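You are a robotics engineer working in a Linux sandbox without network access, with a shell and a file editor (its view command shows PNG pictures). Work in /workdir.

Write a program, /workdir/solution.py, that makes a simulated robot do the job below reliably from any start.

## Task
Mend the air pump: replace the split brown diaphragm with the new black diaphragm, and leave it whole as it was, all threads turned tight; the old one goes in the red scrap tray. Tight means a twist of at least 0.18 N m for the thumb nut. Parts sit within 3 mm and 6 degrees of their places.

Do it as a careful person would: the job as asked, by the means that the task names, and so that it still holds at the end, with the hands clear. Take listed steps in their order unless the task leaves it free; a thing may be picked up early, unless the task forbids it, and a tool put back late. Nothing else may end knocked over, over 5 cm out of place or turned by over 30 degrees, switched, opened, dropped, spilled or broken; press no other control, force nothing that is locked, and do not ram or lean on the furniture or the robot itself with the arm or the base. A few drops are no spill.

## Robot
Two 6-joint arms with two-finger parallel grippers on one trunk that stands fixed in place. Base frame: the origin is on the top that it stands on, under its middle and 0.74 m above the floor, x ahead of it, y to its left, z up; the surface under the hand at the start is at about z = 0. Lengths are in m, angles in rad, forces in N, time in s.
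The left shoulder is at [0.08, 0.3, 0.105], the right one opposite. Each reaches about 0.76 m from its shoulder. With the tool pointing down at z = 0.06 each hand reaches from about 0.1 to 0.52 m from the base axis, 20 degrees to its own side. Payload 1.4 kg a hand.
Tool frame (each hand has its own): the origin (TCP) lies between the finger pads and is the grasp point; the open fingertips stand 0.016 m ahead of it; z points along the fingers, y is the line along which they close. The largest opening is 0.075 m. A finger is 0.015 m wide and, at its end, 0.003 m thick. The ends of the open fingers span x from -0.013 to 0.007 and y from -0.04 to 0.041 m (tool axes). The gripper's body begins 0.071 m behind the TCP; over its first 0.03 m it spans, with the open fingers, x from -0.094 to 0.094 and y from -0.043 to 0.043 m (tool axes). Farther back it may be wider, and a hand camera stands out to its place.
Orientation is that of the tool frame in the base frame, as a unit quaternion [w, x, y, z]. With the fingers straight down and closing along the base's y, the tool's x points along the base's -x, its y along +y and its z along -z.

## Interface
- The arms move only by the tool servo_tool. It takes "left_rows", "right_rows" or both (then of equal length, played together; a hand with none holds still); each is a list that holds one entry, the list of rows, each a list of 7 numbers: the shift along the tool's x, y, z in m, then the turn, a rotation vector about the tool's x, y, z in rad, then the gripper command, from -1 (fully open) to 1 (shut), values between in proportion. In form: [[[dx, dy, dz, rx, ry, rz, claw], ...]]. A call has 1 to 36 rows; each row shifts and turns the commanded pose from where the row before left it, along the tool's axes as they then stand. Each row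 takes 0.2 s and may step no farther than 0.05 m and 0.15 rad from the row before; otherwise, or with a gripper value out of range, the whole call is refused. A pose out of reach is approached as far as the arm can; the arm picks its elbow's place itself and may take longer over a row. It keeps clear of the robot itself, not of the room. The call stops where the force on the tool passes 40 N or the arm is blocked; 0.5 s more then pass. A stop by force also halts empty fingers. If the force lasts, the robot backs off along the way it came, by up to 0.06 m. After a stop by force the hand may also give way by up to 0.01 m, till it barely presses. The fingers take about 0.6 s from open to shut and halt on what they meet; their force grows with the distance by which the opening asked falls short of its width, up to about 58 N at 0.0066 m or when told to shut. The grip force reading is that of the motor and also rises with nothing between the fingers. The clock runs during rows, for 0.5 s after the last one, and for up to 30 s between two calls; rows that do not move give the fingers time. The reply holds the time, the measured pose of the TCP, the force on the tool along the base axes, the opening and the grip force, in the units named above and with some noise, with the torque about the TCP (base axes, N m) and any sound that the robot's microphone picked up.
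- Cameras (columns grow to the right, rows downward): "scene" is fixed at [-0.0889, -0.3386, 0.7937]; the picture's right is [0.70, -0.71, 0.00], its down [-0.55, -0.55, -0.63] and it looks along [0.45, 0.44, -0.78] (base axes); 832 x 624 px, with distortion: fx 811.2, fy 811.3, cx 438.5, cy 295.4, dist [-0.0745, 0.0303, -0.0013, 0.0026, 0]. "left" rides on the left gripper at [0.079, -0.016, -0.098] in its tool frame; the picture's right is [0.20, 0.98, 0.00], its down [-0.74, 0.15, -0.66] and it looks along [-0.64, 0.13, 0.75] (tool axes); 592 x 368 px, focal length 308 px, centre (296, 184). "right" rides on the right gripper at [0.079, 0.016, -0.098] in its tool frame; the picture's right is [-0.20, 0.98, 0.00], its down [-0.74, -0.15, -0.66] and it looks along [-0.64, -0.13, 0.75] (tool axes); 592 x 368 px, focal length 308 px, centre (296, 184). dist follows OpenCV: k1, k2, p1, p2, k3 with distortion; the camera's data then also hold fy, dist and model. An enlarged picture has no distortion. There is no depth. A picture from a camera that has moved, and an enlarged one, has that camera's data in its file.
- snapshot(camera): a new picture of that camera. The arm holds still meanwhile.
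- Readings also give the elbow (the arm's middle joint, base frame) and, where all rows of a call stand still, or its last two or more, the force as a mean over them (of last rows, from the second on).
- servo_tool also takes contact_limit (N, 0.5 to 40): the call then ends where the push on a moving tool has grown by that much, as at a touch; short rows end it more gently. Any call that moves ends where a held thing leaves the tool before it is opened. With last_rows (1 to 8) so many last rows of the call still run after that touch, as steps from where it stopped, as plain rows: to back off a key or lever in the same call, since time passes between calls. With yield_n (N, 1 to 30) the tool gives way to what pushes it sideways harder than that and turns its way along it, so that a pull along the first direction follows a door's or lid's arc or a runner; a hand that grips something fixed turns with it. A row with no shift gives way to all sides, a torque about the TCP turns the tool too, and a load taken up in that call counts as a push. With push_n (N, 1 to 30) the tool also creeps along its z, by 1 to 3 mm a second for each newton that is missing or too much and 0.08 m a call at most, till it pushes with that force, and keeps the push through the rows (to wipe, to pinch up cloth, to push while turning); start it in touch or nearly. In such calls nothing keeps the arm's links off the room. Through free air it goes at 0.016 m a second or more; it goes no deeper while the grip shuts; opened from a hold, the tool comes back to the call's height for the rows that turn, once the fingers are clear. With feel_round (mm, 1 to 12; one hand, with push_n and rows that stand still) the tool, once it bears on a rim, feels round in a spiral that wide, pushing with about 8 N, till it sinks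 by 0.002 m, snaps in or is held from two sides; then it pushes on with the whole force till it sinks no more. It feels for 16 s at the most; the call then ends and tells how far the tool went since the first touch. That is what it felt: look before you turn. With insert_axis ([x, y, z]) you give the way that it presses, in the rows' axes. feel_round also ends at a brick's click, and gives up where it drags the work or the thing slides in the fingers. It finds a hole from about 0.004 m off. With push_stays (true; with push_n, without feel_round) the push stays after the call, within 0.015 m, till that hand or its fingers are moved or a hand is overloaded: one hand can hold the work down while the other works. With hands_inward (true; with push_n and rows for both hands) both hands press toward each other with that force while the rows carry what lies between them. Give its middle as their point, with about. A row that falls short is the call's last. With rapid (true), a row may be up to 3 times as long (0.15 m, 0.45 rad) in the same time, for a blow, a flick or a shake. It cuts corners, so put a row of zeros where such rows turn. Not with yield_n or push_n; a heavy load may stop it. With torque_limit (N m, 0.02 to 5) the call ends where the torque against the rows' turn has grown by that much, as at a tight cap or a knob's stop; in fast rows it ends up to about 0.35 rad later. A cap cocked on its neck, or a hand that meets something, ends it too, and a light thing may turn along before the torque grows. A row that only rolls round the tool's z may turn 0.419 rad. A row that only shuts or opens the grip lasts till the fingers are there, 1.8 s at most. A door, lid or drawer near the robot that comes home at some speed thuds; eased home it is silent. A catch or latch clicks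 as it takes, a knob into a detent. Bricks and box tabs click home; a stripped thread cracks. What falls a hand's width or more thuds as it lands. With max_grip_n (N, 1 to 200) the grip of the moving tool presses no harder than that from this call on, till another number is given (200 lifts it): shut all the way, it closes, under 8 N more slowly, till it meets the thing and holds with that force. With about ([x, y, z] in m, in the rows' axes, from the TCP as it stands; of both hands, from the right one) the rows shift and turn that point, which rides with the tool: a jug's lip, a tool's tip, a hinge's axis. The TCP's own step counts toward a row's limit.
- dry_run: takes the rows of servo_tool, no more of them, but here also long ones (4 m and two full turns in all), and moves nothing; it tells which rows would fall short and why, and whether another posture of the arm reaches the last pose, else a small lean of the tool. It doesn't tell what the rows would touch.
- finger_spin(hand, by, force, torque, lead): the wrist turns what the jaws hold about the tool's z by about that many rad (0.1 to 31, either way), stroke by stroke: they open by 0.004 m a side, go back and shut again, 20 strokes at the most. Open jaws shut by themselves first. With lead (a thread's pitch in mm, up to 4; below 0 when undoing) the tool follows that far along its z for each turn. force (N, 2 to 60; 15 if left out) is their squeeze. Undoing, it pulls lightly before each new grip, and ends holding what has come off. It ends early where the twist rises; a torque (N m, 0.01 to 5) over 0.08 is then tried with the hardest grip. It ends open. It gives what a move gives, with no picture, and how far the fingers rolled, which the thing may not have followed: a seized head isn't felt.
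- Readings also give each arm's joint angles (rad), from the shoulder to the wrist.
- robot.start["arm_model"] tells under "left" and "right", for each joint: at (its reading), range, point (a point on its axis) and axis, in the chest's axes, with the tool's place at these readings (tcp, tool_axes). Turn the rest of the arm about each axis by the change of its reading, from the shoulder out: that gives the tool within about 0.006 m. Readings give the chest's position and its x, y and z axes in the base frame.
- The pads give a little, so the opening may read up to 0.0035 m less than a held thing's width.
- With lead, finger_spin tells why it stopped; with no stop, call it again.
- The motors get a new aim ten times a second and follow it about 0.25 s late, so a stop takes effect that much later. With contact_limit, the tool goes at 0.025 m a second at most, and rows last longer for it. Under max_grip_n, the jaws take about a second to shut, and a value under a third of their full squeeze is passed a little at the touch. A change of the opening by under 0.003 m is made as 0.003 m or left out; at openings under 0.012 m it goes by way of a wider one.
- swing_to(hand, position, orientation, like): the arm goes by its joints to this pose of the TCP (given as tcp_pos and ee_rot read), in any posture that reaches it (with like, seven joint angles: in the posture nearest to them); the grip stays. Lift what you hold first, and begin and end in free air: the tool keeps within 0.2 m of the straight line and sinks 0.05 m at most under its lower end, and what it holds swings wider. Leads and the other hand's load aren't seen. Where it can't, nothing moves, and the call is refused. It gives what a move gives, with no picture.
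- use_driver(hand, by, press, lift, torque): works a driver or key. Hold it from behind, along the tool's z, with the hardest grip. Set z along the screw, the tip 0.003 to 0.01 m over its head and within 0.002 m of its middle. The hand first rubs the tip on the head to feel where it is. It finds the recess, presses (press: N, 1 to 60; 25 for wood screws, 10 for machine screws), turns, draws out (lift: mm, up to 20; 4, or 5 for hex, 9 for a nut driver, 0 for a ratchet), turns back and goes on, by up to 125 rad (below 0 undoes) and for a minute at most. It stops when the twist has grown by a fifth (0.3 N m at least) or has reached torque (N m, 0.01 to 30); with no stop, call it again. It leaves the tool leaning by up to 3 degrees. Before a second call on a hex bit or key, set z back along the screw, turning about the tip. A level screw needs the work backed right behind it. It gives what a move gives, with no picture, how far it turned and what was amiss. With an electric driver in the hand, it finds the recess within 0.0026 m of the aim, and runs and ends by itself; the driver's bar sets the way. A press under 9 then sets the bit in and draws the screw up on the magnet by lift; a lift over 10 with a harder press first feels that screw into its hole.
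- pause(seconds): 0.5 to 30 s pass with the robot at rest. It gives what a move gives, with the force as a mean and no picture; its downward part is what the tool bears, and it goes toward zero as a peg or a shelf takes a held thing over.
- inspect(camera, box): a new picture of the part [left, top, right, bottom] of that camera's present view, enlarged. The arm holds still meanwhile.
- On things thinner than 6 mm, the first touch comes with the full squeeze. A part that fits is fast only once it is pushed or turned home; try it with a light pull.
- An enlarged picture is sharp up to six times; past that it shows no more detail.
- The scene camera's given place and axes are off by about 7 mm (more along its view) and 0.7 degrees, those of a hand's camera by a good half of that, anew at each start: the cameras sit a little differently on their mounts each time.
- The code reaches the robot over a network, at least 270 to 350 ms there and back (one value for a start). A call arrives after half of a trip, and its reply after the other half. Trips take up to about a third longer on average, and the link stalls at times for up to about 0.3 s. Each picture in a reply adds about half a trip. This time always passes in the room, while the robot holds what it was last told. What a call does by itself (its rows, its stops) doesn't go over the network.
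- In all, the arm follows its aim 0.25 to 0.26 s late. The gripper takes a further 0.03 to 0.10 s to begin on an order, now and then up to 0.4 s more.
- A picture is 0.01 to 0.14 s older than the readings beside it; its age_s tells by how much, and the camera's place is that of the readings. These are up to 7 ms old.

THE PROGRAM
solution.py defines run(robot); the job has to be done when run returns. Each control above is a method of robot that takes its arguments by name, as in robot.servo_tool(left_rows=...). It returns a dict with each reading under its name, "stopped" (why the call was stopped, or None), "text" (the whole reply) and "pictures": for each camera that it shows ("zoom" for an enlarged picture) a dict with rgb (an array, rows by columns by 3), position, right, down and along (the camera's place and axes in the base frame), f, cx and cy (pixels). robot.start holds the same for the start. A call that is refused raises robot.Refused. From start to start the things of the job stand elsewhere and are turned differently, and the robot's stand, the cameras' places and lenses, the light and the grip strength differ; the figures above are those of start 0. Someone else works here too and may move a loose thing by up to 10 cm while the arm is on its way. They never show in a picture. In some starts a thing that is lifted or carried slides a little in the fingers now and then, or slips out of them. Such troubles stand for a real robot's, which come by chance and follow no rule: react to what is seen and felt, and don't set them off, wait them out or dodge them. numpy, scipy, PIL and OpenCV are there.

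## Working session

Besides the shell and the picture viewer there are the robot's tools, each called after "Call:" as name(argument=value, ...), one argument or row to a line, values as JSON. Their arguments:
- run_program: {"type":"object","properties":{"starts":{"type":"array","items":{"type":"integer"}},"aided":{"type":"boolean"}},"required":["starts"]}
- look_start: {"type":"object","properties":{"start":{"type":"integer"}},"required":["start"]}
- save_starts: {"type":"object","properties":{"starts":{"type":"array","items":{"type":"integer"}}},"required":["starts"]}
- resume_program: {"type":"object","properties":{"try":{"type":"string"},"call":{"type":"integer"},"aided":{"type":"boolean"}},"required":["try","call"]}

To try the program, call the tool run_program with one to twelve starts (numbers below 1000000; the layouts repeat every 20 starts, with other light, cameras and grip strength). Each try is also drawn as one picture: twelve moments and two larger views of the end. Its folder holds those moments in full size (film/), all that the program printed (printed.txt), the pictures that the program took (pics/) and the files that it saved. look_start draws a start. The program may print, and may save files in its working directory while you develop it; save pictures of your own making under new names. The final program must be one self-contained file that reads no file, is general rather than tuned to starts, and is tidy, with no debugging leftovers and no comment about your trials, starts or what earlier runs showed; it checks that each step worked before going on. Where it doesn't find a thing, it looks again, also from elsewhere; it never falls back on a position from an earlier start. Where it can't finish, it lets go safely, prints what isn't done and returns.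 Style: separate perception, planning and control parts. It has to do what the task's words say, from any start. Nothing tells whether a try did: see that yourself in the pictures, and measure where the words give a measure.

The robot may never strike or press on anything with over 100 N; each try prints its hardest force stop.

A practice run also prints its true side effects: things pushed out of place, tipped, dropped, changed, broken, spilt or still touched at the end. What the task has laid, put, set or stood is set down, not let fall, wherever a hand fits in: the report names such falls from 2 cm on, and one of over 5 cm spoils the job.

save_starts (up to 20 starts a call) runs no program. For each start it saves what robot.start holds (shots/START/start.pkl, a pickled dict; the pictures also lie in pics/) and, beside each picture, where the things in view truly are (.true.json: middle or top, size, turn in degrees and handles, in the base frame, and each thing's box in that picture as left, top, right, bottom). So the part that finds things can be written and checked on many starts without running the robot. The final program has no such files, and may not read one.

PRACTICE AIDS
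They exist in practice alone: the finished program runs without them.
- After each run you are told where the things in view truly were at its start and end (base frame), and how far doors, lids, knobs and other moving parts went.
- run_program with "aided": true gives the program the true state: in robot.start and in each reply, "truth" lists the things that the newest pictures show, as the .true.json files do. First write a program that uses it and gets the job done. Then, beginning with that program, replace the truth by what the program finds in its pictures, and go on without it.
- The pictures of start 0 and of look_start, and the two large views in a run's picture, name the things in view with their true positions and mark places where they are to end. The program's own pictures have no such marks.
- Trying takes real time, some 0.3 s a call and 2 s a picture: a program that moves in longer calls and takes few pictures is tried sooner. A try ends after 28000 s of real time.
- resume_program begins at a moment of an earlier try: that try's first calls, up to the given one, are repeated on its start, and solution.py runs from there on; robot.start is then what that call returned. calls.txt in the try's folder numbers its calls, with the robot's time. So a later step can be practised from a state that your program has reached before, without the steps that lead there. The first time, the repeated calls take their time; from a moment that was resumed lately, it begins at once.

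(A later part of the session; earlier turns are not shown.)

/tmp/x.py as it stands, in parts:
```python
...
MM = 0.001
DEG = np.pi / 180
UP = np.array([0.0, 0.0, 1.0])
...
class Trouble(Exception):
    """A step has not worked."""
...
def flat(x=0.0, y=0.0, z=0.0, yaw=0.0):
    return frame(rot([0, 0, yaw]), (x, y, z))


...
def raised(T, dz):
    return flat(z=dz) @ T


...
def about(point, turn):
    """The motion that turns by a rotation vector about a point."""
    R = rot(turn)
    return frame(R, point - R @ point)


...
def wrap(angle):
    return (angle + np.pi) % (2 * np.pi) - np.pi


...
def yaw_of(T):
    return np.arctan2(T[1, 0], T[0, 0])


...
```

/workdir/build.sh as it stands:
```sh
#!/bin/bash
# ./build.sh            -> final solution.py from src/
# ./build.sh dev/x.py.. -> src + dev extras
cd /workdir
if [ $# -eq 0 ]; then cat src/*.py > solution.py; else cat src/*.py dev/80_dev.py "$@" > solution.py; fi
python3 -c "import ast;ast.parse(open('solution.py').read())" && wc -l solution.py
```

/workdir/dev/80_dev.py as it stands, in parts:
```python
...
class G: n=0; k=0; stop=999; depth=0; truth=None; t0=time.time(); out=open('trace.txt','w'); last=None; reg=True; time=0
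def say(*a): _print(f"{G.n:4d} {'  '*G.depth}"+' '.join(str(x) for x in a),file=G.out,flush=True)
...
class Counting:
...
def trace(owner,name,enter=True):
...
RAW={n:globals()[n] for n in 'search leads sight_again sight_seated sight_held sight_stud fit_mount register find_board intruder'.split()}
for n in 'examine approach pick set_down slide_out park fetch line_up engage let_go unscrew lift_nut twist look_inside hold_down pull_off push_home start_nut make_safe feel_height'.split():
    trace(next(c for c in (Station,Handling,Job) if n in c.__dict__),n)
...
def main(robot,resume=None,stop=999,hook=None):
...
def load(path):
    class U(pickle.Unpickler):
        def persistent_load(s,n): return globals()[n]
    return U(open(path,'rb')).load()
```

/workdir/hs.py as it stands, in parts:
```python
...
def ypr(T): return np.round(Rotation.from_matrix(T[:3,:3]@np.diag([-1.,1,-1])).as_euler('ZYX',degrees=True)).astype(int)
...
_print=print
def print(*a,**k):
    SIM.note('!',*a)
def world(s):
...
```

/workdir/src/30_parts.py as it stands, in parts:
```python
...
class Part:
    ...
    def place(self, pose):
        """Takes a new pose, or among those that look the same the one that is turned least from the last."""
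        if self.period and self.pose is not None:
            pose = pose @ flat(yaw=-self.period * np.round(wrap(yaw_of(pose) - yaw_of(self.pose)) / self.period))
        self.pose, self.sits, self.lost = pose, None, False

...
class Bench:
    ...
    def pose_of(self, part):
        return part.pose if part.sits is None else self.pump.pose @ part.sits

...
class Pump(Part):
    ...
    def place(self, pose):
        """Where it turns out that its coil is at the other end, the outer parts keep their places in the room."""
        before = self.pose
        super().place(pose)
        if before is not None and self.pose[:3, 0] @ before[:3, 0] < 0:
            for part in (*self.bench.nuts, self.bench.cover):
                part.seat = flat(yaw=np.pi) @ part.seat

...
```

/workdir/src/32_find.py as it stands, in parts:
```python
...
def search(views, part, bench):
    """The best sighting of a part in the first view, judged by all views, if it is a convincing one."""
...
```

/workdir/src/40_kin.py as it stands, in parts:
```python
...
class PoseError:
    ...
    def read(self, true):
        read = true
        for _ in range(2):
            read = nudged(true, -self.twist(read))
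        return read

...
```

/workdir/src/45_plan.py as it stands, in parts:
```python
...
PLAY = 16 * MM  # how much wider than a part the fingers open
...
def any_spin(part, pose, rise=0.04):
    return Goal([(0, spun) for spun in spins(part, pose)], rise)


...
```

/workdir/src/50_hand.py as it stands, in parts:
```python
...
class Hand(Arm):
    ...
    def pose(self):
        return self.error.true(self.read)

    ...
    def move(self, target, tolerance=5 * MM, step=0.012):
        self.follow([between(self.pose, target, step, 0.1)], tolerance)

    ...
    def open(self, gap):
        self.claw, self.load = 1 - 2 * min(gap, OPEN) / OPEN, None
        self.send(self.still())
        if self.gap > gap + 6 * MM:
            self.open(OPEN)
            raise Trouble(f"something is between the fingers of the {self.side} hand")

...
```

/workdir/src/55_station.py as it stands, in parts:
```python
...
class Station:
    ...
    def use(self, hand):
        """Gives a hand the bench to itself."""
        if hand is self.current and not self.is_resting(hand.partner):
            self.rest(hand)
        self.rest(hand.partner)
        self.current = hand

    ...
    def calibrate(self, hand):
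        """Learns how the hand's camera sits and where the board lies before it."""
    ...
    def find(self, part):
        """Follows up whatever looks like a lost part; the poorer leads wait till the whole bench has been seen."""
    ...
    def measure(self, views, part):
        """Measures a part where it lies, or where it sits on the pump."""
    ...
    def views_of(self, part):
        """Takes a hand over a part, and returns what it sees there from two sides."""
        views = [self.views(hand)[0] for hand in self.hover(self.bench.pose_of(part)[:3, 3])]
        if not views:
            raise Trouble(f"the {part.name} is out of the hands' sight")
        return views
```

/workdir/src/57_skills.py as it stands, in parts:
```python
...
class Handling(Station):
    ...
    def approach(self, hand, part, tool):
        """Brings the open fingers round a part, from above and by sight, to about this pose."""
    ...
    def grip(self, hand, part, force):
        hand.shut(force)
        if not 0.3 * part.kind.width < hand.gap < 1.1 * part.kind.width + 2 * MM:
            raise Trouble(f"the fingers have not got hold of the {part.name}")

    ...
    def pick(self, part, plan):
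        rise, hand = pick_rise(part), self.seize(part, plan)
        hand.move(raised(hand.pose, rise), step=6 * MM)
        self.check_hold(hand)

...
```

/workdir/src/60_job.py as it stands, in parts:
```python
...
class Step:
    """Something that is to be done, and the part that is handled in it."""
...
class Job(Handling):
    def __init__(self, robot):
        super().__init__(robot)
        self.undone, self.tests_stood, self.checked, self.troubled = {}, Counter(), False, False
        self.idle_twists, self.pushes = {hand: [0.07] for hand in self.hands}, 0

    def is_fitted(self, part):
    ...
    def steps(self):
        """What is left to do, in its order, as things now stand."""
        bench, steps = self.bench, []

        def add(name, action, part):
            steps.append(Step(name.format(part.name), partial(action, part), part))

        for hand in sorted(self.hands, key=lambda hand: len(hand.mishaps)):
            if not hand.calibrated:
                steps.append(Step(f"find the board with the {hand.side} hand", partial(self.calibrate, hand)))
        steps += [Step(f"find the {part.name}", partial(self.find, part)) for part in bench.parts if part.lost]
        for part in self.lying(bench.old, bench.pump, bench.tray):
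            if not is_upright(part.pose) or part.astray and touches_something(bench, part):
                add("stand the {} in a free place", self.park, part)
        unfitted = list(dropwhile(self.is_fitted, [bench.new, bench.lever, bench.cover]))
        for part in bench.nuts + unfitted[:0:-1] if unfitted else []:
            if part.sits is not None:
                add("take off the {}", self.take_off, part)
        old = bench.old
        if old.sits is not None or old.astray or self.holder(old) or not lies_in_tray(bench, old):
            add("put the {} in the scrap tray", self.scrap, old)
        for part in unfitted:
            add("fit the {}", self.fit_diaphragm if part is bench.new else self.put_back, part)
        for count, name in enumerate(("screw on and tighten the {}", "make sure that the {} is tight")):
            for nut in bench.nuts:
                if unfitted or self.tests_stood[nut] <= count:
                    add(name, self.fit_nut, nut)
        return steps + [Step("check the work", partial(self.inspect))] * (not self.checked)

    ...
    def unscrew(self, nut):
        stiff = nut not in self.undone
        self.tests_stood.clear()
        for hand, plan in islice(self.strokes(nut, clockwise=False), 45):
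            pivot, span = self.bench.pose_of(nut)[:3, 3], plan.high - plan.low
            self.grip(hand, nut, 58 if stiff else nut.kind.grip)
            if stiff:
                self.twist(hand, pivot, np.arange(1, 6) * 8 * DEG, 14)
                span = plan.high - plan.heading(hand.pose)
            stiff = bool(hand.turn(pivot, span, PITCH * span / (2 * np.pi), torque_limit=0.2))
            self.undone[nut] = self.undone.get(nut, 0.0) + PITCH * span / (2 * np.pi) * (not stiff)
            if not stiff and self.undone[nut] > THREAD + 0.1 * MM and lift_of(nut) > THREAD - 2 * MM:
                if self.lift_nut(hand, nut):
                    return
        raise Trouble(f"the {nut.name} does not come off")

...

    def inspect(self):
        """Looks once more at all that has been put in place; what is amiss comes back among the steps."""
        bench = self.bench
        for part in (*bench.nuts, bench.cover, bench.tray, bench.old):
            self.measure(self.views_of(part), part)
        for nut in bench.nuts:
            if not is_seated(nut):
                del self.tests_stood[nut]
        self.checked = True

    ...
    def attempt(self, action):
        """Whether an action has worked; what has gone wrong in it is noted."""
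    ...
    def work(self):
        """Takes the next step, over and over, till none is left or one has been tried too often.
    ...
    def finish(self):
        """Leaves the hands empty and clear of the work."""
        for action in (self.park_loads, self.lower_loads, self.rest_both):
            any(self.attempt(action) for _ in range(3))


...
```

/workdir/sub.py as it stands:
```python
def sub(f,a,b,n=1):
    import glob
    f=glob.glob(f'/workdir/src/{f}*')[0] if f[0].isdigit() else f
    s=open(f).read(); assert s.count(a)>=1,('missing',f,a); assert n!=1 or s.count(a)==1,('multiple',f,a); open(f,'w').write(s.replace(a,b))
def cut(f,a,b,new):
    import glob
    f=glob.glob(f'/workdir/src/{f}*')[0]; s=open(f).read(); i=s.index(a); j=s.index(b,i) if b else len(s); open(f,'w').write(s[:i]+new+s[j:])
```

```bash
cd /workdir && sed -n '/^class Part/,$p' src/30_parts.py; grep -n 'def wrap' -A3 src/00_head.py; grep -n 'def is_seated' -B1 -A28 src/32_find.py
```

```text
class Part:
    """A thing that lies at a pose, sits on the pump, or is in a hand.

    `seat` is its place on the pump and `sits` where it is there, both in the pump's frame. A part is `lost` while its
    pose is only a guess, and `astray` from when it gets lost till it is set down again.
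    """

    def __init__(self, name, kind, seat=None, sits=False):
        self.name, self.kind, self.seat = name, kind, seat
        self.pose, self.sits, self.lost, self.astray = None, seat if sits else None, not sits, False

    @property
    def patches(self):
        return self.kind.patches

    @property
    def shapes(self):
        return [shape for shapes in self.kind.patches.values() for shape in shapes]

    @property
    def period(self):
        return self.kind.period

    def place(self, pose):
        """Takes a new pose, or among those that look the same the one that is turned least from the last."""
        if self.period and self.pose is not None:
            pose = pose @ flat(yaw=-self.period * np.round(wrap(yaw_of(pose) - yaw_of(self.pose)) / self.period))
        self.pose, self.sits, self.lost = pose, None, False

    def resting(self, tilt=0.0):
        """Its pose when it lies over the origin; a long part tilts about its length."""
        pose = frame(rot([tilt, 0, 0] if self.period else [0, tilt, 0]))
        return raised(pose, -apply(pose, edge_points(self.shapes))[:, 2].min())


class Bench:
    """What is known of the board and the things on it."""

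    def __init__(self):
        self.board = None
        self.nuts = [Part(f"thumb nut {k}", NUT, flat(x * MM, 0, 58 * MM), sits=True) for k, x in ((1, -66), (2, 66))]
        self.cover = Part("cover", COVER, flat(z=22 * MM), sits=True)
        self.lever = Part("lever", LEVER, flat(-3 * MM, 0, 38 * MM), sits=True)
        self.old = Part("old diaphragm", OLD, flat(-12 * MM, 0, 22 * MM), sits=True)
        self.new = Part("new diaphragm", NEW, self.old.seat)
        self.tray = Part("scrap tray", TRAY)
        self.pump = Pump(self)
        self.parts = [self.pump, self.tray, *self.nuts, self.cover, self.lever, self.old, self.new]

    def pose_of(self, part):
        return part.pose if part.sits is None else self.pump.pose @ part.sits

    def stand_in(self, part):
        """An upright part that fills about the same place as this one."""
        pose, other = self.pose_of(part), Part(part.name, part.kind)
        lowest = apply(pose, edge_points(part.shapes))[:, 2].min()
        other.place(flat(*apply(pose, part.kind.pinch)[:2], lowest, yaw_of(pose)) @ flat(-part.kind.pinch[0]))
        return other

    def loose(self, *left_out):
        """The other things whose places are known; what sits on the pump counts with it."""
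        return [part for part in self.parts if part not in left_out and part.sits is None and not part.lost]

    def things(self, *left_out):
        return [placed(part.shapes_without(left_out) if part is self.pump else part.shapes, part.pose)
                for part in self.loose(*left_out)]

    def others(self, *left_out):
        return [shape for shapes in self.things(*left_out) for shape in shapes]

    def twins(self, part):
        """The shapes that have a part's colour but belong to other things."""
        known = self.loose(part) + self.pump.members([part]) * (not self.pump.lost and part is not self.pump)
        return [shape for other in known for colour in set(other.kind.patches) & set(part.patches) - {None}
                for shape in placed(other.kind.patches[colour], self.pose_of(other))]

    def levels(self, points, *left_out):
        """The heights of what lies under these points."""
        eye = points.mean(0) + 20 * UP
        first = hits(eye, points * [1, 1, 0] - eye, placed(BOARD, self.board) + self.others(*left_out))
        return eye[2] * (1 - np.minimum(first, 1))


class Pump(Part):
    """The chassis with whatever sits on it; the nuts, which go up and down, do not count as its edges."""

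    def __init__(self, bench):
        super().__init__("pump", CHASSIS)
        self.bench = bench

    @property
    def closed(self):
        return self.bench.cover.sits is not None

    @property
    def patches(self):
        return {BROWN: placed(HOOD, self.bench.cover.sits)} if self.closed else self.kind.patches

    @property
    def period(self):
        return np.pi if self.closed else self.kind.period

    @property
    def shapes(self):
        return self.shapes_without(())

    def place(self, pose):
        """Where it turns out that its coil is at the other end, the outer parts keep their places in the room."""
        before = self.pose
        super().place(pose)
        if before is not None and self.pose[:3, 0] @ before[:3, 0] < 0:
            for part in (*self.bench.nuts, self.bench.cover):
                part.seat = flat(yaw=np.pi) @ part.seat

    def members(self, left_out):
        """The parts on the pump that are not hidden under the cover."""
        bench = self.bench
        inner = [bench.lever, bench.old, bench.new] if not self.closed or bench.cover in left_out else []
        return [part for part in (*bench.nuts, bench.cover, *inner) if part.sits is not None and part not in left_out]

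    def shapes_without(self, left_out):
        members, shapes = self.members(left_out), BLOCK + STUDS
        if self.bench.cover not in members:
            shapes = shapes + WORKS + (BOSS if self.bench.old.sits is None and self.bench.new.sits is None else [])
        return shapes + [shape for part in members for shape in placed(part.shapes, part.sits, part.kind is not NUT)]
106:def wrap(angle):
107-    return (angle + np.pi) % (2 * np.pi) - np.pi
108-
109-
311-
312:def is_seated(part):
313-    return part.sits is not None and is_on_pins(part, part.sits) and abs(lift_of(part)) < 3 * MM
314-
315-
316-def lift_of(part):
317-    """How far above its seat a part sits."""
318-    return part.sits[2, 3] - part.seat[2, 3]
319-
320-
321-def touches_something(bench, part):
322-    outline = apply(part.pose, edge_points(part.shapes))
323-    around = np.vstack([outline + 3 * MM * spoke for spoke in Cylinder.spokes(np.arange(4) * np.pi / 2)])
324-    return bench.levels(around, part).max() > BOARD_TOP + 2 * MM
325-
326-
327-def lies_in_tray(bench, part):
328-    middle = apply(inv(bench.tray.pose) @ part.pose, part.kind.pinch)
329-    return np.abs(middle[:2]).max() < 0.035 and middle[2] < 0.022
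```

```bash
cd /workdir && cat > /tmp/ed4.py <<'EOF'
import sys; sys.path.insert(0,'/workdir')
from sub import *
sub('60_job','''        self.idle_twists, self.pushes = {hand: [0.07] for hand in self.hands}, 0
''','''        self.idle_twists, self.pushes, self.heading = {hand: [0.07] for hand in self.hands}, 0, None

    def swerve(self):
        """How far the work on it has turned the pump."""
        return 0.0 if self.heading is None else wrap(2 * (yaw_of(self.bench.pump.pose) - self.heading)) / 2
''')
sub('60_job','''        return steps + [Step("check the work"''','''        if abs(self.swerve()) > 15 * DEG:
            add("turn the {} back", self.turn_back, bench.pump)
        return steps + [Step("check the work"''')
sub('60_job','''            pivot, span = self.bench.pose_of(nut)[:3, 3], plan.high - plan.low
            self.grip(hand, nut, 58 if''','''            pivot, span = self.bench.pose_of(nut)[:3, 3], plan.high - plan.low
            if self.heading is None:
                self.heading = yaw_of(self.bench.pump.pose)
            self.grip(hand, nut, 58 if''')
sub('60_job','''    def inspect(self):
''','''    def turn_back(self, pump):
        """Takes the closed pump by its cover and slides it round to stand as it did."""
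        bench, cover, turn = self.bench, self.bench.cover, -UP * self.swerve()
        plan = self.plan(cover, lambda hand, grasp: any_spin(cover, about(pump.pose[:3, 3], turn) @ bench.pose_of(cover)))
        if plan is None:
            raise Trouble("no hand gets at the pump")
        hand, self.checked = plan.arm, False
        self.use(hand)
        self.approach(hand, cover, plan.pick.tool)
        self.grip(hand, cover, 45)
        hand.move(about(pump.pose[:3, 3], turn) @ hand.pose, 3 * MM)
        pump.place(about(pump.pose[:3, 3], turn) @ pump.pose)
        hand.open(cover.kind.width + PLAY)
        hand.move(raised(hand.pose, 0.04))

    def inspect(self):
''')
sub('60_job','''        bench, cover, turn = self.bench, self.bench.cover, -UP * self.swerve()
        plan = self.plan(cover, lambda hand, grasp: any_spin(cover, about(pump.pose[:3, 3], turn) @ bench.pose_of(cover)))
''','''        cover, turn = self.bench.cover, about(pump.pose[:3, 3], -UP * self.swerve())
        plan = self.plan(cover, lambda hand, grasp: any_spin(cover, turn @ self.bench.pose_of(cover)))
''')
sub('60_job','''        hand.move(about(pump.pose[:3, 3], turn) @ hand.pose, 3 * MM)
        pump.place(about(pump.pose[:3, 3], turn) @ pump.pose)
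''','''        hand.move(turn @ hand.pose, 3 * MM)
        pump.place(turn @ pump.pose)
''')
EOF
python3 /tmp/ed4.py; ./build.sh; python3 lint.py; grep -n 'COVER = ' -A4 src/30_parts.py
cat > t174.py <<'EOF'
import sys; A=sys.argv[1:]
src=open('/workdir/hs.py').read().split("if sys.argv[0].endswith")[0]
exec(src)
for s in map(int,A):
  for sw in (-25,25):
    sim,job=world(s); b=job.bench
    for h in job.hands: job.calibrate(h)
    job.heading=yaw_of(b.pump.pose); b.pump.pose=b.pump.pose@flat(yaw=sw*DEG)
    job.grip=lambda *a:None
    try: job.turn_back(b.pump); _print(s,sw,'ok',round(job.swerve()/DEG,1),job.current.side,ypr(job.current.pose),[l for l in sim.log if l[0]=='!'],flush=True)
    except Trouble as t: _print(s,sw,'FAIL',t)
EOF
(python3 t174.py 0 1 2 3 4 5 6 7 8 9 > /tmp/a.txt 2>&1 & python3 t174.py 10 11 12 13 14 15 16 17 18 19 > /tmp/b.txt 2>&1; wait); cat /tmp/a.txt /tmp/b.txt | paste - - | cut -c1-150
```

```text
2776 solution.py
unused globals []
unused attrs []
unknown attrs []
lines 2776 over 120: 0
53:COVER = Kind({BROWN: HOOD}, np.pi, (0, 90 * DEG), (0, 0, 18 * MM), 56 * MM, 20, 12 * MM, 54 * MM, (0, 18, -18),
54-             ((0, 31), (30, 24), (-30, 24)))
55-LEVER = Kind({BLACK: MAGNET, None: BAR}, 2 * np.pi, (0,), (15 * MM, 0, 4 * MM), 18 * MM, 20, 11 * MM, 35 * MM,
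56-             (0, 14, -14, 30, -30), ((-2, 4), (36, 4), (-22, 4)))
57-NEW = Kind({BLACK: CUP}, 0, (0, 28 * DEG, 90 * DEG, 131 * DEG), (0, 0, 6 * MM), 28 * MM, 15, 9 * MM, 35 * MM,
0 -25 ok 0.0 left [-110   -6    0] []	0 25 ok 0.0 left [-110   -6    0] []
1 -25 ok 0.0 left [-58  -6   0] []	1 25 ok 0.0 left [-58  -6   0] []
2 -25 ok 0.0 left [-98  -6   0] []	2 25 ok -0.0 left [-98  -6   0] []
3 -25 ok 0.0 left [-70  -6   0] []	3 25 ok 0.0 left [-70  -6   0] []
4 -25 ok 0.0 right [75 -6  0] []	4 25 ok 0.0 left [-105   -6    0] []
5 -25 ok 0.0 left [-33  -6   0] []	5 25 ok 0.0 left [-33  -6   0] []
6 -25 ok 0.0 left [-89  -6   0] []	6 25 ok 0.0 left [-89  -6   0] []
7 -25 ok 0.0 right [ 96 -19   0] []	7 25 ok 0.0 left [-84 -12   0] []
8 -25 ok 0.0 left [-83  -6   0] []	8 25 ok 0.0 left [-83  -6   0] []
9 -25 ok 0.0 left [71 -6  0] []	9 25 ok 0.0 left [-109   -6    0] []
10 -25 ok 0.0 left [-94  -6   0] []	10 25 ok 0.0 left [-94  -6   0] []
11 -25 ok 0.0 right [118  -6   0] []	11 25 ok 0.0 right [-62  -6   0] []
12 -25 ok 0.0 right [-61  -6   0] []	12 25 ok -0.0 right [-61  -6   0] []
13 -25 ok -0.0 right [68 -6  0] []	13 25 ok 0.0 right [68 -6  0] []
14 -25 ok 0.0 left [-94  -6   0] []	14 25 ok 0.0 left [-94  -6   0] []
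15 -25 ok 0.0 right [72 -6  0] []	15 25 ok 0.0 left [-108   -6    0] []
16 -25 ok 0.0 left [44 -6  0] []	16 25 ok 0.0 left [-136   -6    0] []
17 -25 ok 0.0 right [113  -6   0] []	17 25 ok 0.0 right [-67  -6   0] []
18 -25 ok 0.0 left [-91  -6   0] []	18 25 ok 0.0 left [-91  -6   0] []
19 -25 ok 0.0 right [-32  -6   0] []	19 25 ok 0.0 right [-32  -6   0] []
```

```bash
cd /workdir && sed -i "s/look_inside hold_down/look_inside turn_back hold_down/" dev/80_dev.py && cat > dev/r.py <<'EOF'
def run(robot): main(robot,resume='/workdir/runs/076_start159/step26.ck',hook=lambda job: setattr(job,'heading',148*DEG))
EOF
./build.sh dev/r.py
```

```text
2902 solution.py
```

```bash
cd /workdir && cat > dev/e77.py <<'EOF'
def run(robot):
    robot=globals()['ROBOT']=Counting(robot); job=Job(robot); G.bench=job.bench; G.stop='take off'
    try: job.work()
    except Stop: pass
    G.stop=999; pump=job.bench.pump; y0=yaw_of(pump.pose)
    def truth():
        for t in G.truth or []:
            if 'chassis' in t['name'] or 'nut' in t['name'] or 'cover' in t['name']: say('   truth',t['name'],np.round(np.array(t['centre'])*1e3),round(t['yaw'],1))
    truth()
    for d in (-25,0):
        job.heading=y0+d*DEG
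        for _ in range(3):
            ok=job.attempt(partial(job.turn_back,pump))
            if pump.lost: job.find(pump)
            job.attempt(lambda: job.measure(job.views_of(job.bench.cover),job.bench.cover))
            say('### goal',d,'ok',ok,'swerve',round(job.swerve()/DEG,1)); truth()
            if abs(job.swerve())<10*DEG: break
    job.finish(); say('=== END')
EOF
./build.sh dev/e77.py
```

```text
2919 solution.py
```

Call:
run_program(
  starts=[39,27,52],
  aided=true,
)

```text
start 39: the program ran to its end; ended at 195 s after 88 calls; force stops 0; side effects: none; picture: runs/077_start39/film.png
truly, at the start (base frame, m): air pump chassis middle [0.314, -0.209, 0.043], turned -32.0 degrees; air pump cover middle [0.314, -0.209, 0.049], turned -32.0 degrees; new black diaphragm middle [0.25, 0.045, 0.022], turned 38.0 degrees; thumb nut middle [0.259, -0.174, 0.075], turned -32.0 degrees; thumb nut middle [0.37, -0.245, 0.075], turned -32.0 degrees; orange towel middle [0.389, 0.269, 0.022], its own corners [[0.479, 0.28, 0.003], [0.396, 0.369, 0.003], [0.305, 0.38, 0.022], [0.308, 0.141, 0.005]], 30% lying open; grey project board middle [0.313, -0.199, 0.005], turned -88.0 degrees; air pump leaflet middle [0.583, -0.185, 0.133], turned -91.0 degrees; red scrap tray middle [0.261, -0.416, 0.02], turned -88.0 degrees
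truly, at the end (base frame, m): air pump chassis middle [0.314, -0.208, 0.043], turned -33.0 degrees; air pump cover middle [0.314, -0.208, 0.049], turned -33.0 degrees; new black diaphragm middle [0.25, 0.045, 0.022], turned 38.0 degrees; thumb nut middle [0.259, -0.173, 0.075], turned -33.0 degrees; thumb nut middle [0.37, -0.244, 0.075], turned -33.0 degrees; scrap top [0.261, -0.416, 0.013], turned -88.0 degrees; red scrap tray middle [0.261, -0.416, 0.02], turned -88.0 degrees; orange towel middle [0.389, 0.269, 0.022], its own corners [[0.479, 0.28, 0.003], [0.396, 0.369, 0.003], [0.305, 0.38, 0.022], [0.308, 0.141, 0.005]], 30% lying open; grey project board middle [0.313, -0.199, 0.005], turned -88.0 degrees; air pump leaflet middle [0.583, -0.185, 0.133], turned -91.0 degrees

start 27: the program ran to its end; ended at 213 s after 86 calls; force stops 0; side effects: none; picture: runs/077_start27/film.png
truly, at the start (base frame, m): air pump chassis middle [0.384, 0.034, 0.043], turned -84.0 degrees; air pump cover middle [0.384, 0.034, 0.049], turned -84.0 degrees; new black diaphragm middle [0.254, 0.218, 0.022], turned -142.0 degrees; thumb nut middle [0.377, 0.1, 0.075], turned -84.0 degrees; thumb nut middle [0.391, -0.031, 0.075], turned -84.0 degrees; red scrap tray middle [0.298, -0.133, 0.02], turned 169.0 degrees; orange towel middle [0.439, 0.519, 0.022], its own corners [[0.529, 0.53, 0.003], [0.446, 0.619, 0.003], [0.355, 0.63, 0.022], [0.358, 0.391, 0.005]], 30% lying open; air pump leaflet middle [0.639, 0.131, 0.133], turned -89.0 degrees; grey project board middle [0.371, 0.024, 0.005], turned -91.0 degrees; cream laundry basket middle [0.59, -0.685, 0.045], turned 90.0 degrees
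truly, at the end (base frame, m): air pump chassis middle [0.384, 0.034, 0.043], turned -87.0 degrees; air pump cover middle [0.384, 0.034, 0.049], turned -87.0 degrees; new black diaphragm middle [0.254, 0.218, 0.022], turned -142.0 degrees; thumb nut middle [0.381, 0.1, 0.075], turned -87.0 degrees; thumb nut middle [0.387, -0.032, 0.075], turned -87.0 degrees; orange towel middle [0.439, 0.519, 0.022], its own corners [[0.529, 0.53, 0.003], [0.446, 0.619, 0.003], [0.355, 0.63, 0.022], [0.358, 0.391, 0.005]], 30% lying open; folded teal t-shirt middle [0.179, -0.719, 0.029], turned -89.0 degrees; folded teal t-shirt middle [0.196, -0.714, 0.009], turned -91.0 degrees; red scrap tray middle [0.298, -0.133, 0.02], turned 169.0 degrees

start 52: the program ran to its end; ended at 208 s after 94 calls; force stops 0; side effects: none; picture: runs/077_start52/film.png
truly, at the start (base frame, m): air pump chassis middle [0.357, -0.276, 0.043], turned -61.0 degrees; air pump cover middle [0.357, -0.276, 0.049], turned -61.0 degrees; new black diaphragm middle [0.255, -0.049, 0.022], turned -4.0 degrees; thumb nut middle [0.325, -0.219, 0.075], turned -61.0 degrees; thumb nut middle [0.389, -0.334, 0.075], turned -61.0 degrees; scrap top [0.291, -0.438, 0.013], turned -91.0 degrees; orange towel middle [0.439, 0.269, 0.022], its own corners [[0.529, 0.28, 0.003], [0.446, 0.369, 0.003], [0.355, 0.38, 0.022], [0.358, 0.141, 0.005]], 30% lying open; grey project board middle [0.354, -0.224, 0.005], turned -91.0 degrees; red scrap tray middle [0.291, -0.438, 0.02], turned -91.0 degrees; air pump leaflet middle [0.632, -0.148, 0.133], turned -86.0 degrees
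truly, at the end (base frame, m): air pump chassis middle [0.355, -0.276, 0.043], turned -60.0 degrees; air pump cover middle [0.355, -0.276, 0.049], turned -60.0 degrees; new black diaphragm middle [0.255, -0.049, 0.022], turned -4.0 degrees; thumb nut middle [0.388, -0.334, 0.075], turned -60.0 degrees; scrap top [0.291, -0.438, 0.013], turned -91.0 degrees; red scrap tray middle [0.291, -0.438, 0.02], turned -91.0 degrees; orange towel middle [0.439, 0.269, 0.022], its own corners [[0.529, 0.28, 0.003], [0.446, 0.369, 0.003], [0.355, 0.38, 0.022], [0.358, 0.141, 0.005]], 30% lying open; grey project board middle [0.354, -0.224, 0.005], turned -91.0 degrees
```

```bash
cd /workdir && for d in runs/077*; do echo $d; grep -h '###\|!!!\|CRASH\|truth air pump chassis' $d/trace.txt | cut -c1-110; done; cat src/00_head.py | head -60
```

```text
runs/077_start27
  52    truth air pump chassis [384.  34.  43.] -84.0
  68 ### goal -25 ok True swerve 3.2
  68    truth air pump chassis [385.  35.  43.] -106.0
  85 ### goal 0 ok True swerve -3.3
  85    truth air pump chassis [384.  34.  43.] -87.0
runs/077_start39
  47    truth air pump chassis [ 314. -209.   43.] -32.0
  68 ### goal -25 ok True swerve 2.6
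  68    truth air pump chassis [ 314. -209.   43.] -55.0
  86 ### goal 0 ok True swerve -0.2
  86    truth air pump chassis [ 314. -208.   43.] -33.0
runs/077_start52
  54    truth air pump chassis [ 357. -276.   43.] -61.0
  73 ### goal -25 ok True swerve 0.8
  73    truth air pump chassis [ 357. -276.   43.] -85.0
  92 ### goal 0 ok True swerve 0.7
  92    truth air pump chassis [ 355. -276.   43.] -60.0
"""Mend the air pump: swap its split diaphragm for the new one and close it up again.

The grid printed on the project board serves as a calibration plate. Every picture is registered
to it, which tells where a hand truly is, and the parts are found by fitting their edges.
"""
import re
from bisect import insort
from collections import Counter
from copy import copy
from dataclasses import dataclass, replace
from functools import cache, cached_property, partial
from itertools import dropwhile, groupby, islice, product

import cv2
import numpy as np
from numpy.linalg import inv, norm
from scipy.spatial import ConvexHull, cKDTree
from scipy.spatial.transform import Rotation

MM = 0.001
DEG = np.pi / 180
UP = np.array([0.0, 0.0, 1.0])
ZERO = np.zeros(3)


class Trouble(Exception):
    """A step has not worked."""


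class Lost(Trouble):
    """A part is not where it was thought to be."""

    def __init__(self, part, how="is not to be seen where it was"):
        super().__init__(f"the {part.name} {how}")
        self.part = part


# ======================================================================================
# Geometry: poses are 4 x 4 matrices
# ======================================================================================

def rot(vector):
    return cv2.Rodrigues(np.asarray(vector, float))[0]


def rotvec(R):
    return Rotation.from_matrix(R).as_rotvec()


def frame(R=np.eye(3), p=(0, 0, 0)):
    T = np.eye(4)
    T[:3, :3], T[:3, 3] = R, p
    return T


def flat(x=0.0, y=0.0, z=0.0, yaw=0.0):
    return frame(rot([0, 0, yaw]), (x, y, z))


def apply(T, points):
```

```bash
cd /workdir && sed -n '/^def is_on_pins/,/^def is_seated/p' src/32_find.py; python3 - <<'EOF'
import glob,re,numpy as np
for part in ('lever','cover','new diaphragm'):
    R=[]
    for d in sorted(glob.glob('runs/0[67]*_start*')):
        if d[5:8] not in ('060','072','076'): continue
        t=open(d+'/trace.txt').read().splitlines(); last=None
        for i,l in enumerate(t):
            if re.search(rf'let_go \w+ {part}',l):
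                for k in t[i:i+14]:
                    m=re.search(rf'seated {part} L(\S+) S\S+ n\S+ \[(.*?)\]',k)
                    if m: last=(d[5:],float(m[1]),np.array(m[2].split(),float)); break
        if last: R.append(last)
    A=np.array([r[2] for r in R]); print(part,len(R),'mean',A.mean(0).round(1),'sd',A.std(0).round(1),'max',np.abs(A).max(0))
    for r in R:
        if np.hypot(*r[2][3:5])>3.3 or np.linalg.norm(r[2][:3])>1.8: print('   ',r)
EOF
```

```text
def is_on_pins(part, sits):
    """Whether a part, at this pose in the pump's frame, has its holes over its pins."""
    off = difference(part.seat, sits)
    straight = tilt_of(sits) < 10 * DEG and (not part.period or abs(off[5]) < 4 * DEG)
    return straight and norm(off[:2]) < 3 * MM and off[2] < part.kind.entry - 1.5 * MM


def is_seated(part):
lever 34 mean [-0.2  0.   0.7  0.3  4.   0.2] sd [0.2 0.3 0.6 0.4 1.9 0.3] max [0.6 0.5 2.5 0.8 7.4 1.4]
    ('060_start81', 0.99, array([-0.1,  0.5,  0.8,  0.6,  6. ,  0.3]))
    ('060_start82', 0.99, array([ 0.1, -0.1,  2.2,  0.7,  1.8,  0.5]))
    ('060_start83', 0.99, array([-0.6,  0.5,  0.3,  0.3,  5.3,  0.3]))
    ('060_start84', 0.99, array([-0.3,  0.1,  0.1,  0.3,  4.9,  0.1]))
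    ('060_start87', 0.99, array([-0.2,  0. ,  0.5,  0.2,  5.2, -0. ]))
    ('060_start90', 0.99, array([-0.1, -0.1,  0.9,  0.4,  6.2,  0.4]))
    ('072_start134', 0.97, array([-0.5, -0.2, -0.3,  0.3,  4.9, -0.4]))
    ('072_start135', 0.99, array([-0.5,  0. ,  0.9,  0.4,  7.4, -0.5]))
    ('072_start137', 0.99, array([-0.4, -0.1,  0.2, -0.5,  5.6,  0.3]))
    ('072_start138', 1.0, array([-0.1,  0.1,  2.5,  0.2,  4.2,  0.1]))
    ('072_start141', 0.99, array([-0.1,  0.2,  0.8,  0.3,  5.1,  0.4]))
    ('072_start143', 0.99, array([-0.3, -0.2,  0.7,  0.3,  7. ,  1.4]))
    ('076_start121', 0.97, array([-0.2,  0.2,  1.1,  0.6,  4.7,  0.2]))
    ('076_start123', 0.99, array([-0.4,  0.3,  0.2,  0.2,  6.2,  0.3]))
    ('076_start125', 0.99, array([-0.2,  0.2,  0.1,  0.6,  4.5,  0.3]))
    ('076_start131', 0.98, array([-0.4,  0.2, -0.2, -0.3,  5. ,  0. ]))
    ('076_start152', 0.52, array([-0.2, -0. , -0. , -0.1,  4.2,  0.5]))
    ('076_start153', 0.99, array([-0.3,  0.4,  0.4,  0.6,  5.2,  0.4]))
    ('076_start155', 0.99, array([-0.3,  0.4,  0.8,  0.3,  5. ,  0.2]))
    ('076_start158', 0.99, array([-0.4, -0.5,  0.3,  0.3,  7.3,  0.1]))
cover 34 mean [ 0.1 -0.   0.4  0.   0.1  0.1] sd [0.2 0.1 0.3 0.1 0.5 0.1] max [0.5 0.2 1.1 0.3 0.8 0.2]
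new diaphragm 34 mean [ 0.2 -0.1 -0.2  0.   0.2  0. ] sd [0.2 0.3 0.4 1.2 1.3 0. ] max [0.6 0.5 0.9 3.1 2.9 0. ]
    ('060_start85', 0.96, array([ 0.2, -0.3, -0.5,  3. ,  2.5,  0. ]))
```

```bash
cd /workdir && cat > t175.py <<'EOF'
import glob,pickle,re,numpy as np,sys
for d in sorted(glob.glob('runs/05[456]_start*'))+sorted(glob.glob('runs/061_start*')):
    try: f=open(d+'/events.pkl','rb')
    except: continue
    ev=[]
    while True:
        try: ev.append(pickle.load(f))
        except EOFError: break
    t=open(d+'/trace.txt').read().splitlines()
    meas={int(l.split()[0]):l.split('[')[1].split(']')[0].split()[4] for l in t if 'seated lever' in l and '[' in l}
    lg=[int(l.split()[0]) for l in t if re.search(r'let_go \w+ lever',l)]
    if not lg: continue
    out=[]; first=None; after=None; end=None
    for e in ev:
        T={x['name']:x for x in e['truth'] or []}
        a=T.get('magnet arm'); c=T.get('air pump chassis')
        if a and c:
            y=np.radians(c['yaw']); R=np.array([[np.cos(y),np.sin(y),0],[-np.sin(y),np.cos(y),0],[0,0,1]])
            s=f"{np.round(R@(np.array(a['centre'])-c['centre'])*1e3,1).tolist()} t{a.get('tilt')}"
            if e['kind']=='seated' and e['part']=='lever':
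                if first is None: first=s+f" m{meas.get(e['n'])}"
                if e['n']>lg[-1]: after=s+f" m{meas.get(e['n'])}"
            if e['n']>lg[-1]: end=s+f" @{e['n']-lg[-1]}"
    print(d[5:],'|',first,'|',after,'|',end)
EOF
python3 t175.py | cut -c1-170
```

```text
054_start41 | [-2.2, 0.3, 9.0] t4 m3.1 | [-3.1, 0.8, 9.0] t4 m4.5 | [-2.2, 0.2, 9.0] t4 @320
054_start43 | [-2.2, -0.3, 9.0] t4 m3.9 | [-1.9, 0.7, 9.0] t4 m5. | [-1.9, 0.7, 9.0] t4 @22
054_start46 | [-2.0, 0.0, 9.0] t4 m3. | [-2.0, 1.0, 9.0] t4 m3.2 | [-3.0, 1.0, 9.0] t4 @402
054_start48 | [-3.0, 0.4, 9.0] t4 m2.2 | [-3.0, 0.4, 9.0] t1 m4.2 | [-3.0, 0.4, 9.0] t2 @38
054_start51 | [-2.2, 0.1, 9.0] t4 m2.6 | [-3.1, 0.5, 9.0] t5 m2.2 | [-2.8, 1.1, 9.0] t4 @363
054_start57 | [-2.8, 1.2, 9.0] t4 m4.5 | [-2.8, 1.2, 10.0] t6 m6.8 | [-2.8, 1.2, 10.0] t6 @315
055_start40 | [-3.2, -0.1, 9.0] t4 m3.4 | [-2.8, -1.0, 9.0] t4 m2.6 | [-2.8, -1.0, 9.0] t4 @383
055_start42 | [-2.0, -0.1, 9.0] t4 m3.2 | [-3.1, 0.8, 9.0] t5 m5.1 | [-3.2, 1.7, 9.0] t4 @347
055_start45 | [-2.2, -0.2, 9.0] t4 m2.7 | [-2.8, 0.6, 9.0] t4 m5.7 | [-2.8, 0.6, 9.0] t4 @20
055_start47 | [-3.0, 0.4, 9.0] t4 m4. | [-3.0, 0.3, 9.0] t4 m5. | [-3.0, 0.3, 9.0] t4 @37
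055_start49 | [-3.2, -0.0, 9.0] t4 m4.5 | [-1.9, -0.7, 9.0] t4 m3.2 | [-2.2, 0.3, 9.0] t4 @333
055_start50 | [-2.0, -0.1, 9.0] t4 m3.7 | [-3.0, -0.2, 9.0] t1 m3.9 | [-2.0, -0.1, 9.0] t4 @305
055_start52 | [-2.2, 0.1, 9.0] t4 m4.1 | [-2.7, -0.8, 9.0] t2 m1.9 | [-2.7, -0.8, 9.0] t2 @20
055_start53 | [-2.2, 0.2, 9.0] t4 m3.1 | [-2.2, 0.2, 9.0] t2 m2.9 | [-2.6, 1.1, 9.0] t4 @313
055_start54 | [-3.0, -0.2, 9.0] t4 m3.1 | [-2.0, 0.9, 9.0] t4 m5.3 | [-2.1, 0.8, 9.0] t4 @302
055_start55 | [-1.9, -0.6, 9.0] t4 m3.4 | [-2.9, -0.9, 9.0] t5 m4.6 | [-2.8, -1.0, 9.0] t4 @306
055_start56 | [-2.2, -0.6, 9.0] t4 m4.2 | [-2.1, 0.9, 9.0] t4 m4.4 | [-2.8, 0.1, 9.0] t4 @301
056_start62 | [-2.1, 0.7, 9.0] t4 m3.2 | [-3.0, -0.5, 9.0] t1 m-0.4 | [-2.9, -0.6, 9.0] t4 @432
056_start63 | [-2.2, -0.3, 9.0] t4 m4.1 | [-2.2, -0.3, 9.0] t0 m1.4 | [-2.2, -0.3, 9.0] t0 @22
056_start65 | [-2.8, 0.5, 9.0] t4 m3.7 | [-3.6, -0.0, 9.0] t4 m4.8 | [-2.1, 0.6, 9.0] t4 @503
056_start66 | [-3.0, 0.0, 9.0] t4 m3.7 | [-2.0, 0.0, 9.0] t1 m-0.5 | [-2.0, -0.0, 9.0] t4 @510
056_start67 | [-1.9, 1.2, 9.0] t4 m4.7 | [-2.9, 1.3, 9.0] t4 m2.6 | [-2.9, 1.3, 9.0] t4 @51
056_start69 | [-2.2, 0.3, 9.0] t4 m4.7 | [-2.2, 0.3, 9.0] t5 m3.3 | [-2.2, 0.3, 9.0] t5 @26
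056_start71 | [-2.2, 0.1, 9.0] t4 m2.8 | [-3.6, -0.3, 9.0] t5 m2.7 | [-2.2, 0.1, 9.0] t4 @273
056_start76 | [-2.1, 0.7, 9.0] t4 m3. | [-2.8, 1.4, 9.0] t4 m4.7 | [-2.8, 1.4, 9.0] t4 @22
056_start78 | [-3.0, -0.1, 9.0] t4 m2.7 | [-3.0, -0.1, 9.0] t4 m5.1 | [-2.0, -0.1, 9.0] t4 @361
056_start79 | [-2.7, 0.7, 9.0] t4 m3.7 | [-2.2, -0.1, 9.0] t4 m4.7 | [-2.2, -0.5, 9.0] t4 @389
061_start100 | [-3.1, 0.6, 9.0] t4 m5. | [-4.1, 0.4, 9.0] t5 m6. | [-2.1, 0.7, 9.0] t4 @390
061_start107 | [-2.0, 0.2, 9.0] t4 m3.9 | [-2.9, 1.3, 9.0] t4 m0.6 | [-2.9, 1.3, 9.0] t4 @38
061_start73 | [-2.2, 0.2, 9.0] t4 m4. | [-1.9, -0.7, 9.0] t3 m4. | [-3.1, -0.6, 9.0] t4 @1425
061_start92 | [-2.2, 0.1, 9.0] t4 m4.2 | [-2.7, -0.8, 9.0] t2 m3.1 | [-2.7, -0.9, 9.0] t4 @504
061_start94 | [-2.0, -0.1, 9.0] t4 m4. | [-2.0, -0.1, 9.0] t0 m3.6 | [-2.0, -0.1, 9.0] t0 @81
061_start95 | [-3.2, 0.1, 9.0] t4 m4. | [-3.2, 0.0, 9.0] t3 m4.1 | [-1.9, -0.7, 9.0] t4 @397
061_start96 | [-2.8, -0.0, 9.0] t4 m3.9 | [-3.5, -0.8, 9.0] t5 m2.9 | [-3.5, -0.8, 9.0] t5 @403
061_start97 | [-2.2, -0.1, 9.0] t4 m4.5 | [-2.2, -0.1, 9.0] t0 m-1.2 | [-2.2, -0.1, 9.0] t4 @411
061_start98 | [-3.0, -0.1, 9.0] t4 m4.6 | [-3.0, -0.1, 9.0] t2 m2.9 | [-3.0, -0.1, 9.0] t2 @162
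061_start99 | [-2.2, -0.2, 9.0] t4 m3.9 | [-2.2, -0.2, 9.0] t2 m2.8 | [-2.2, -0.2, 9.0] t2 @21
```

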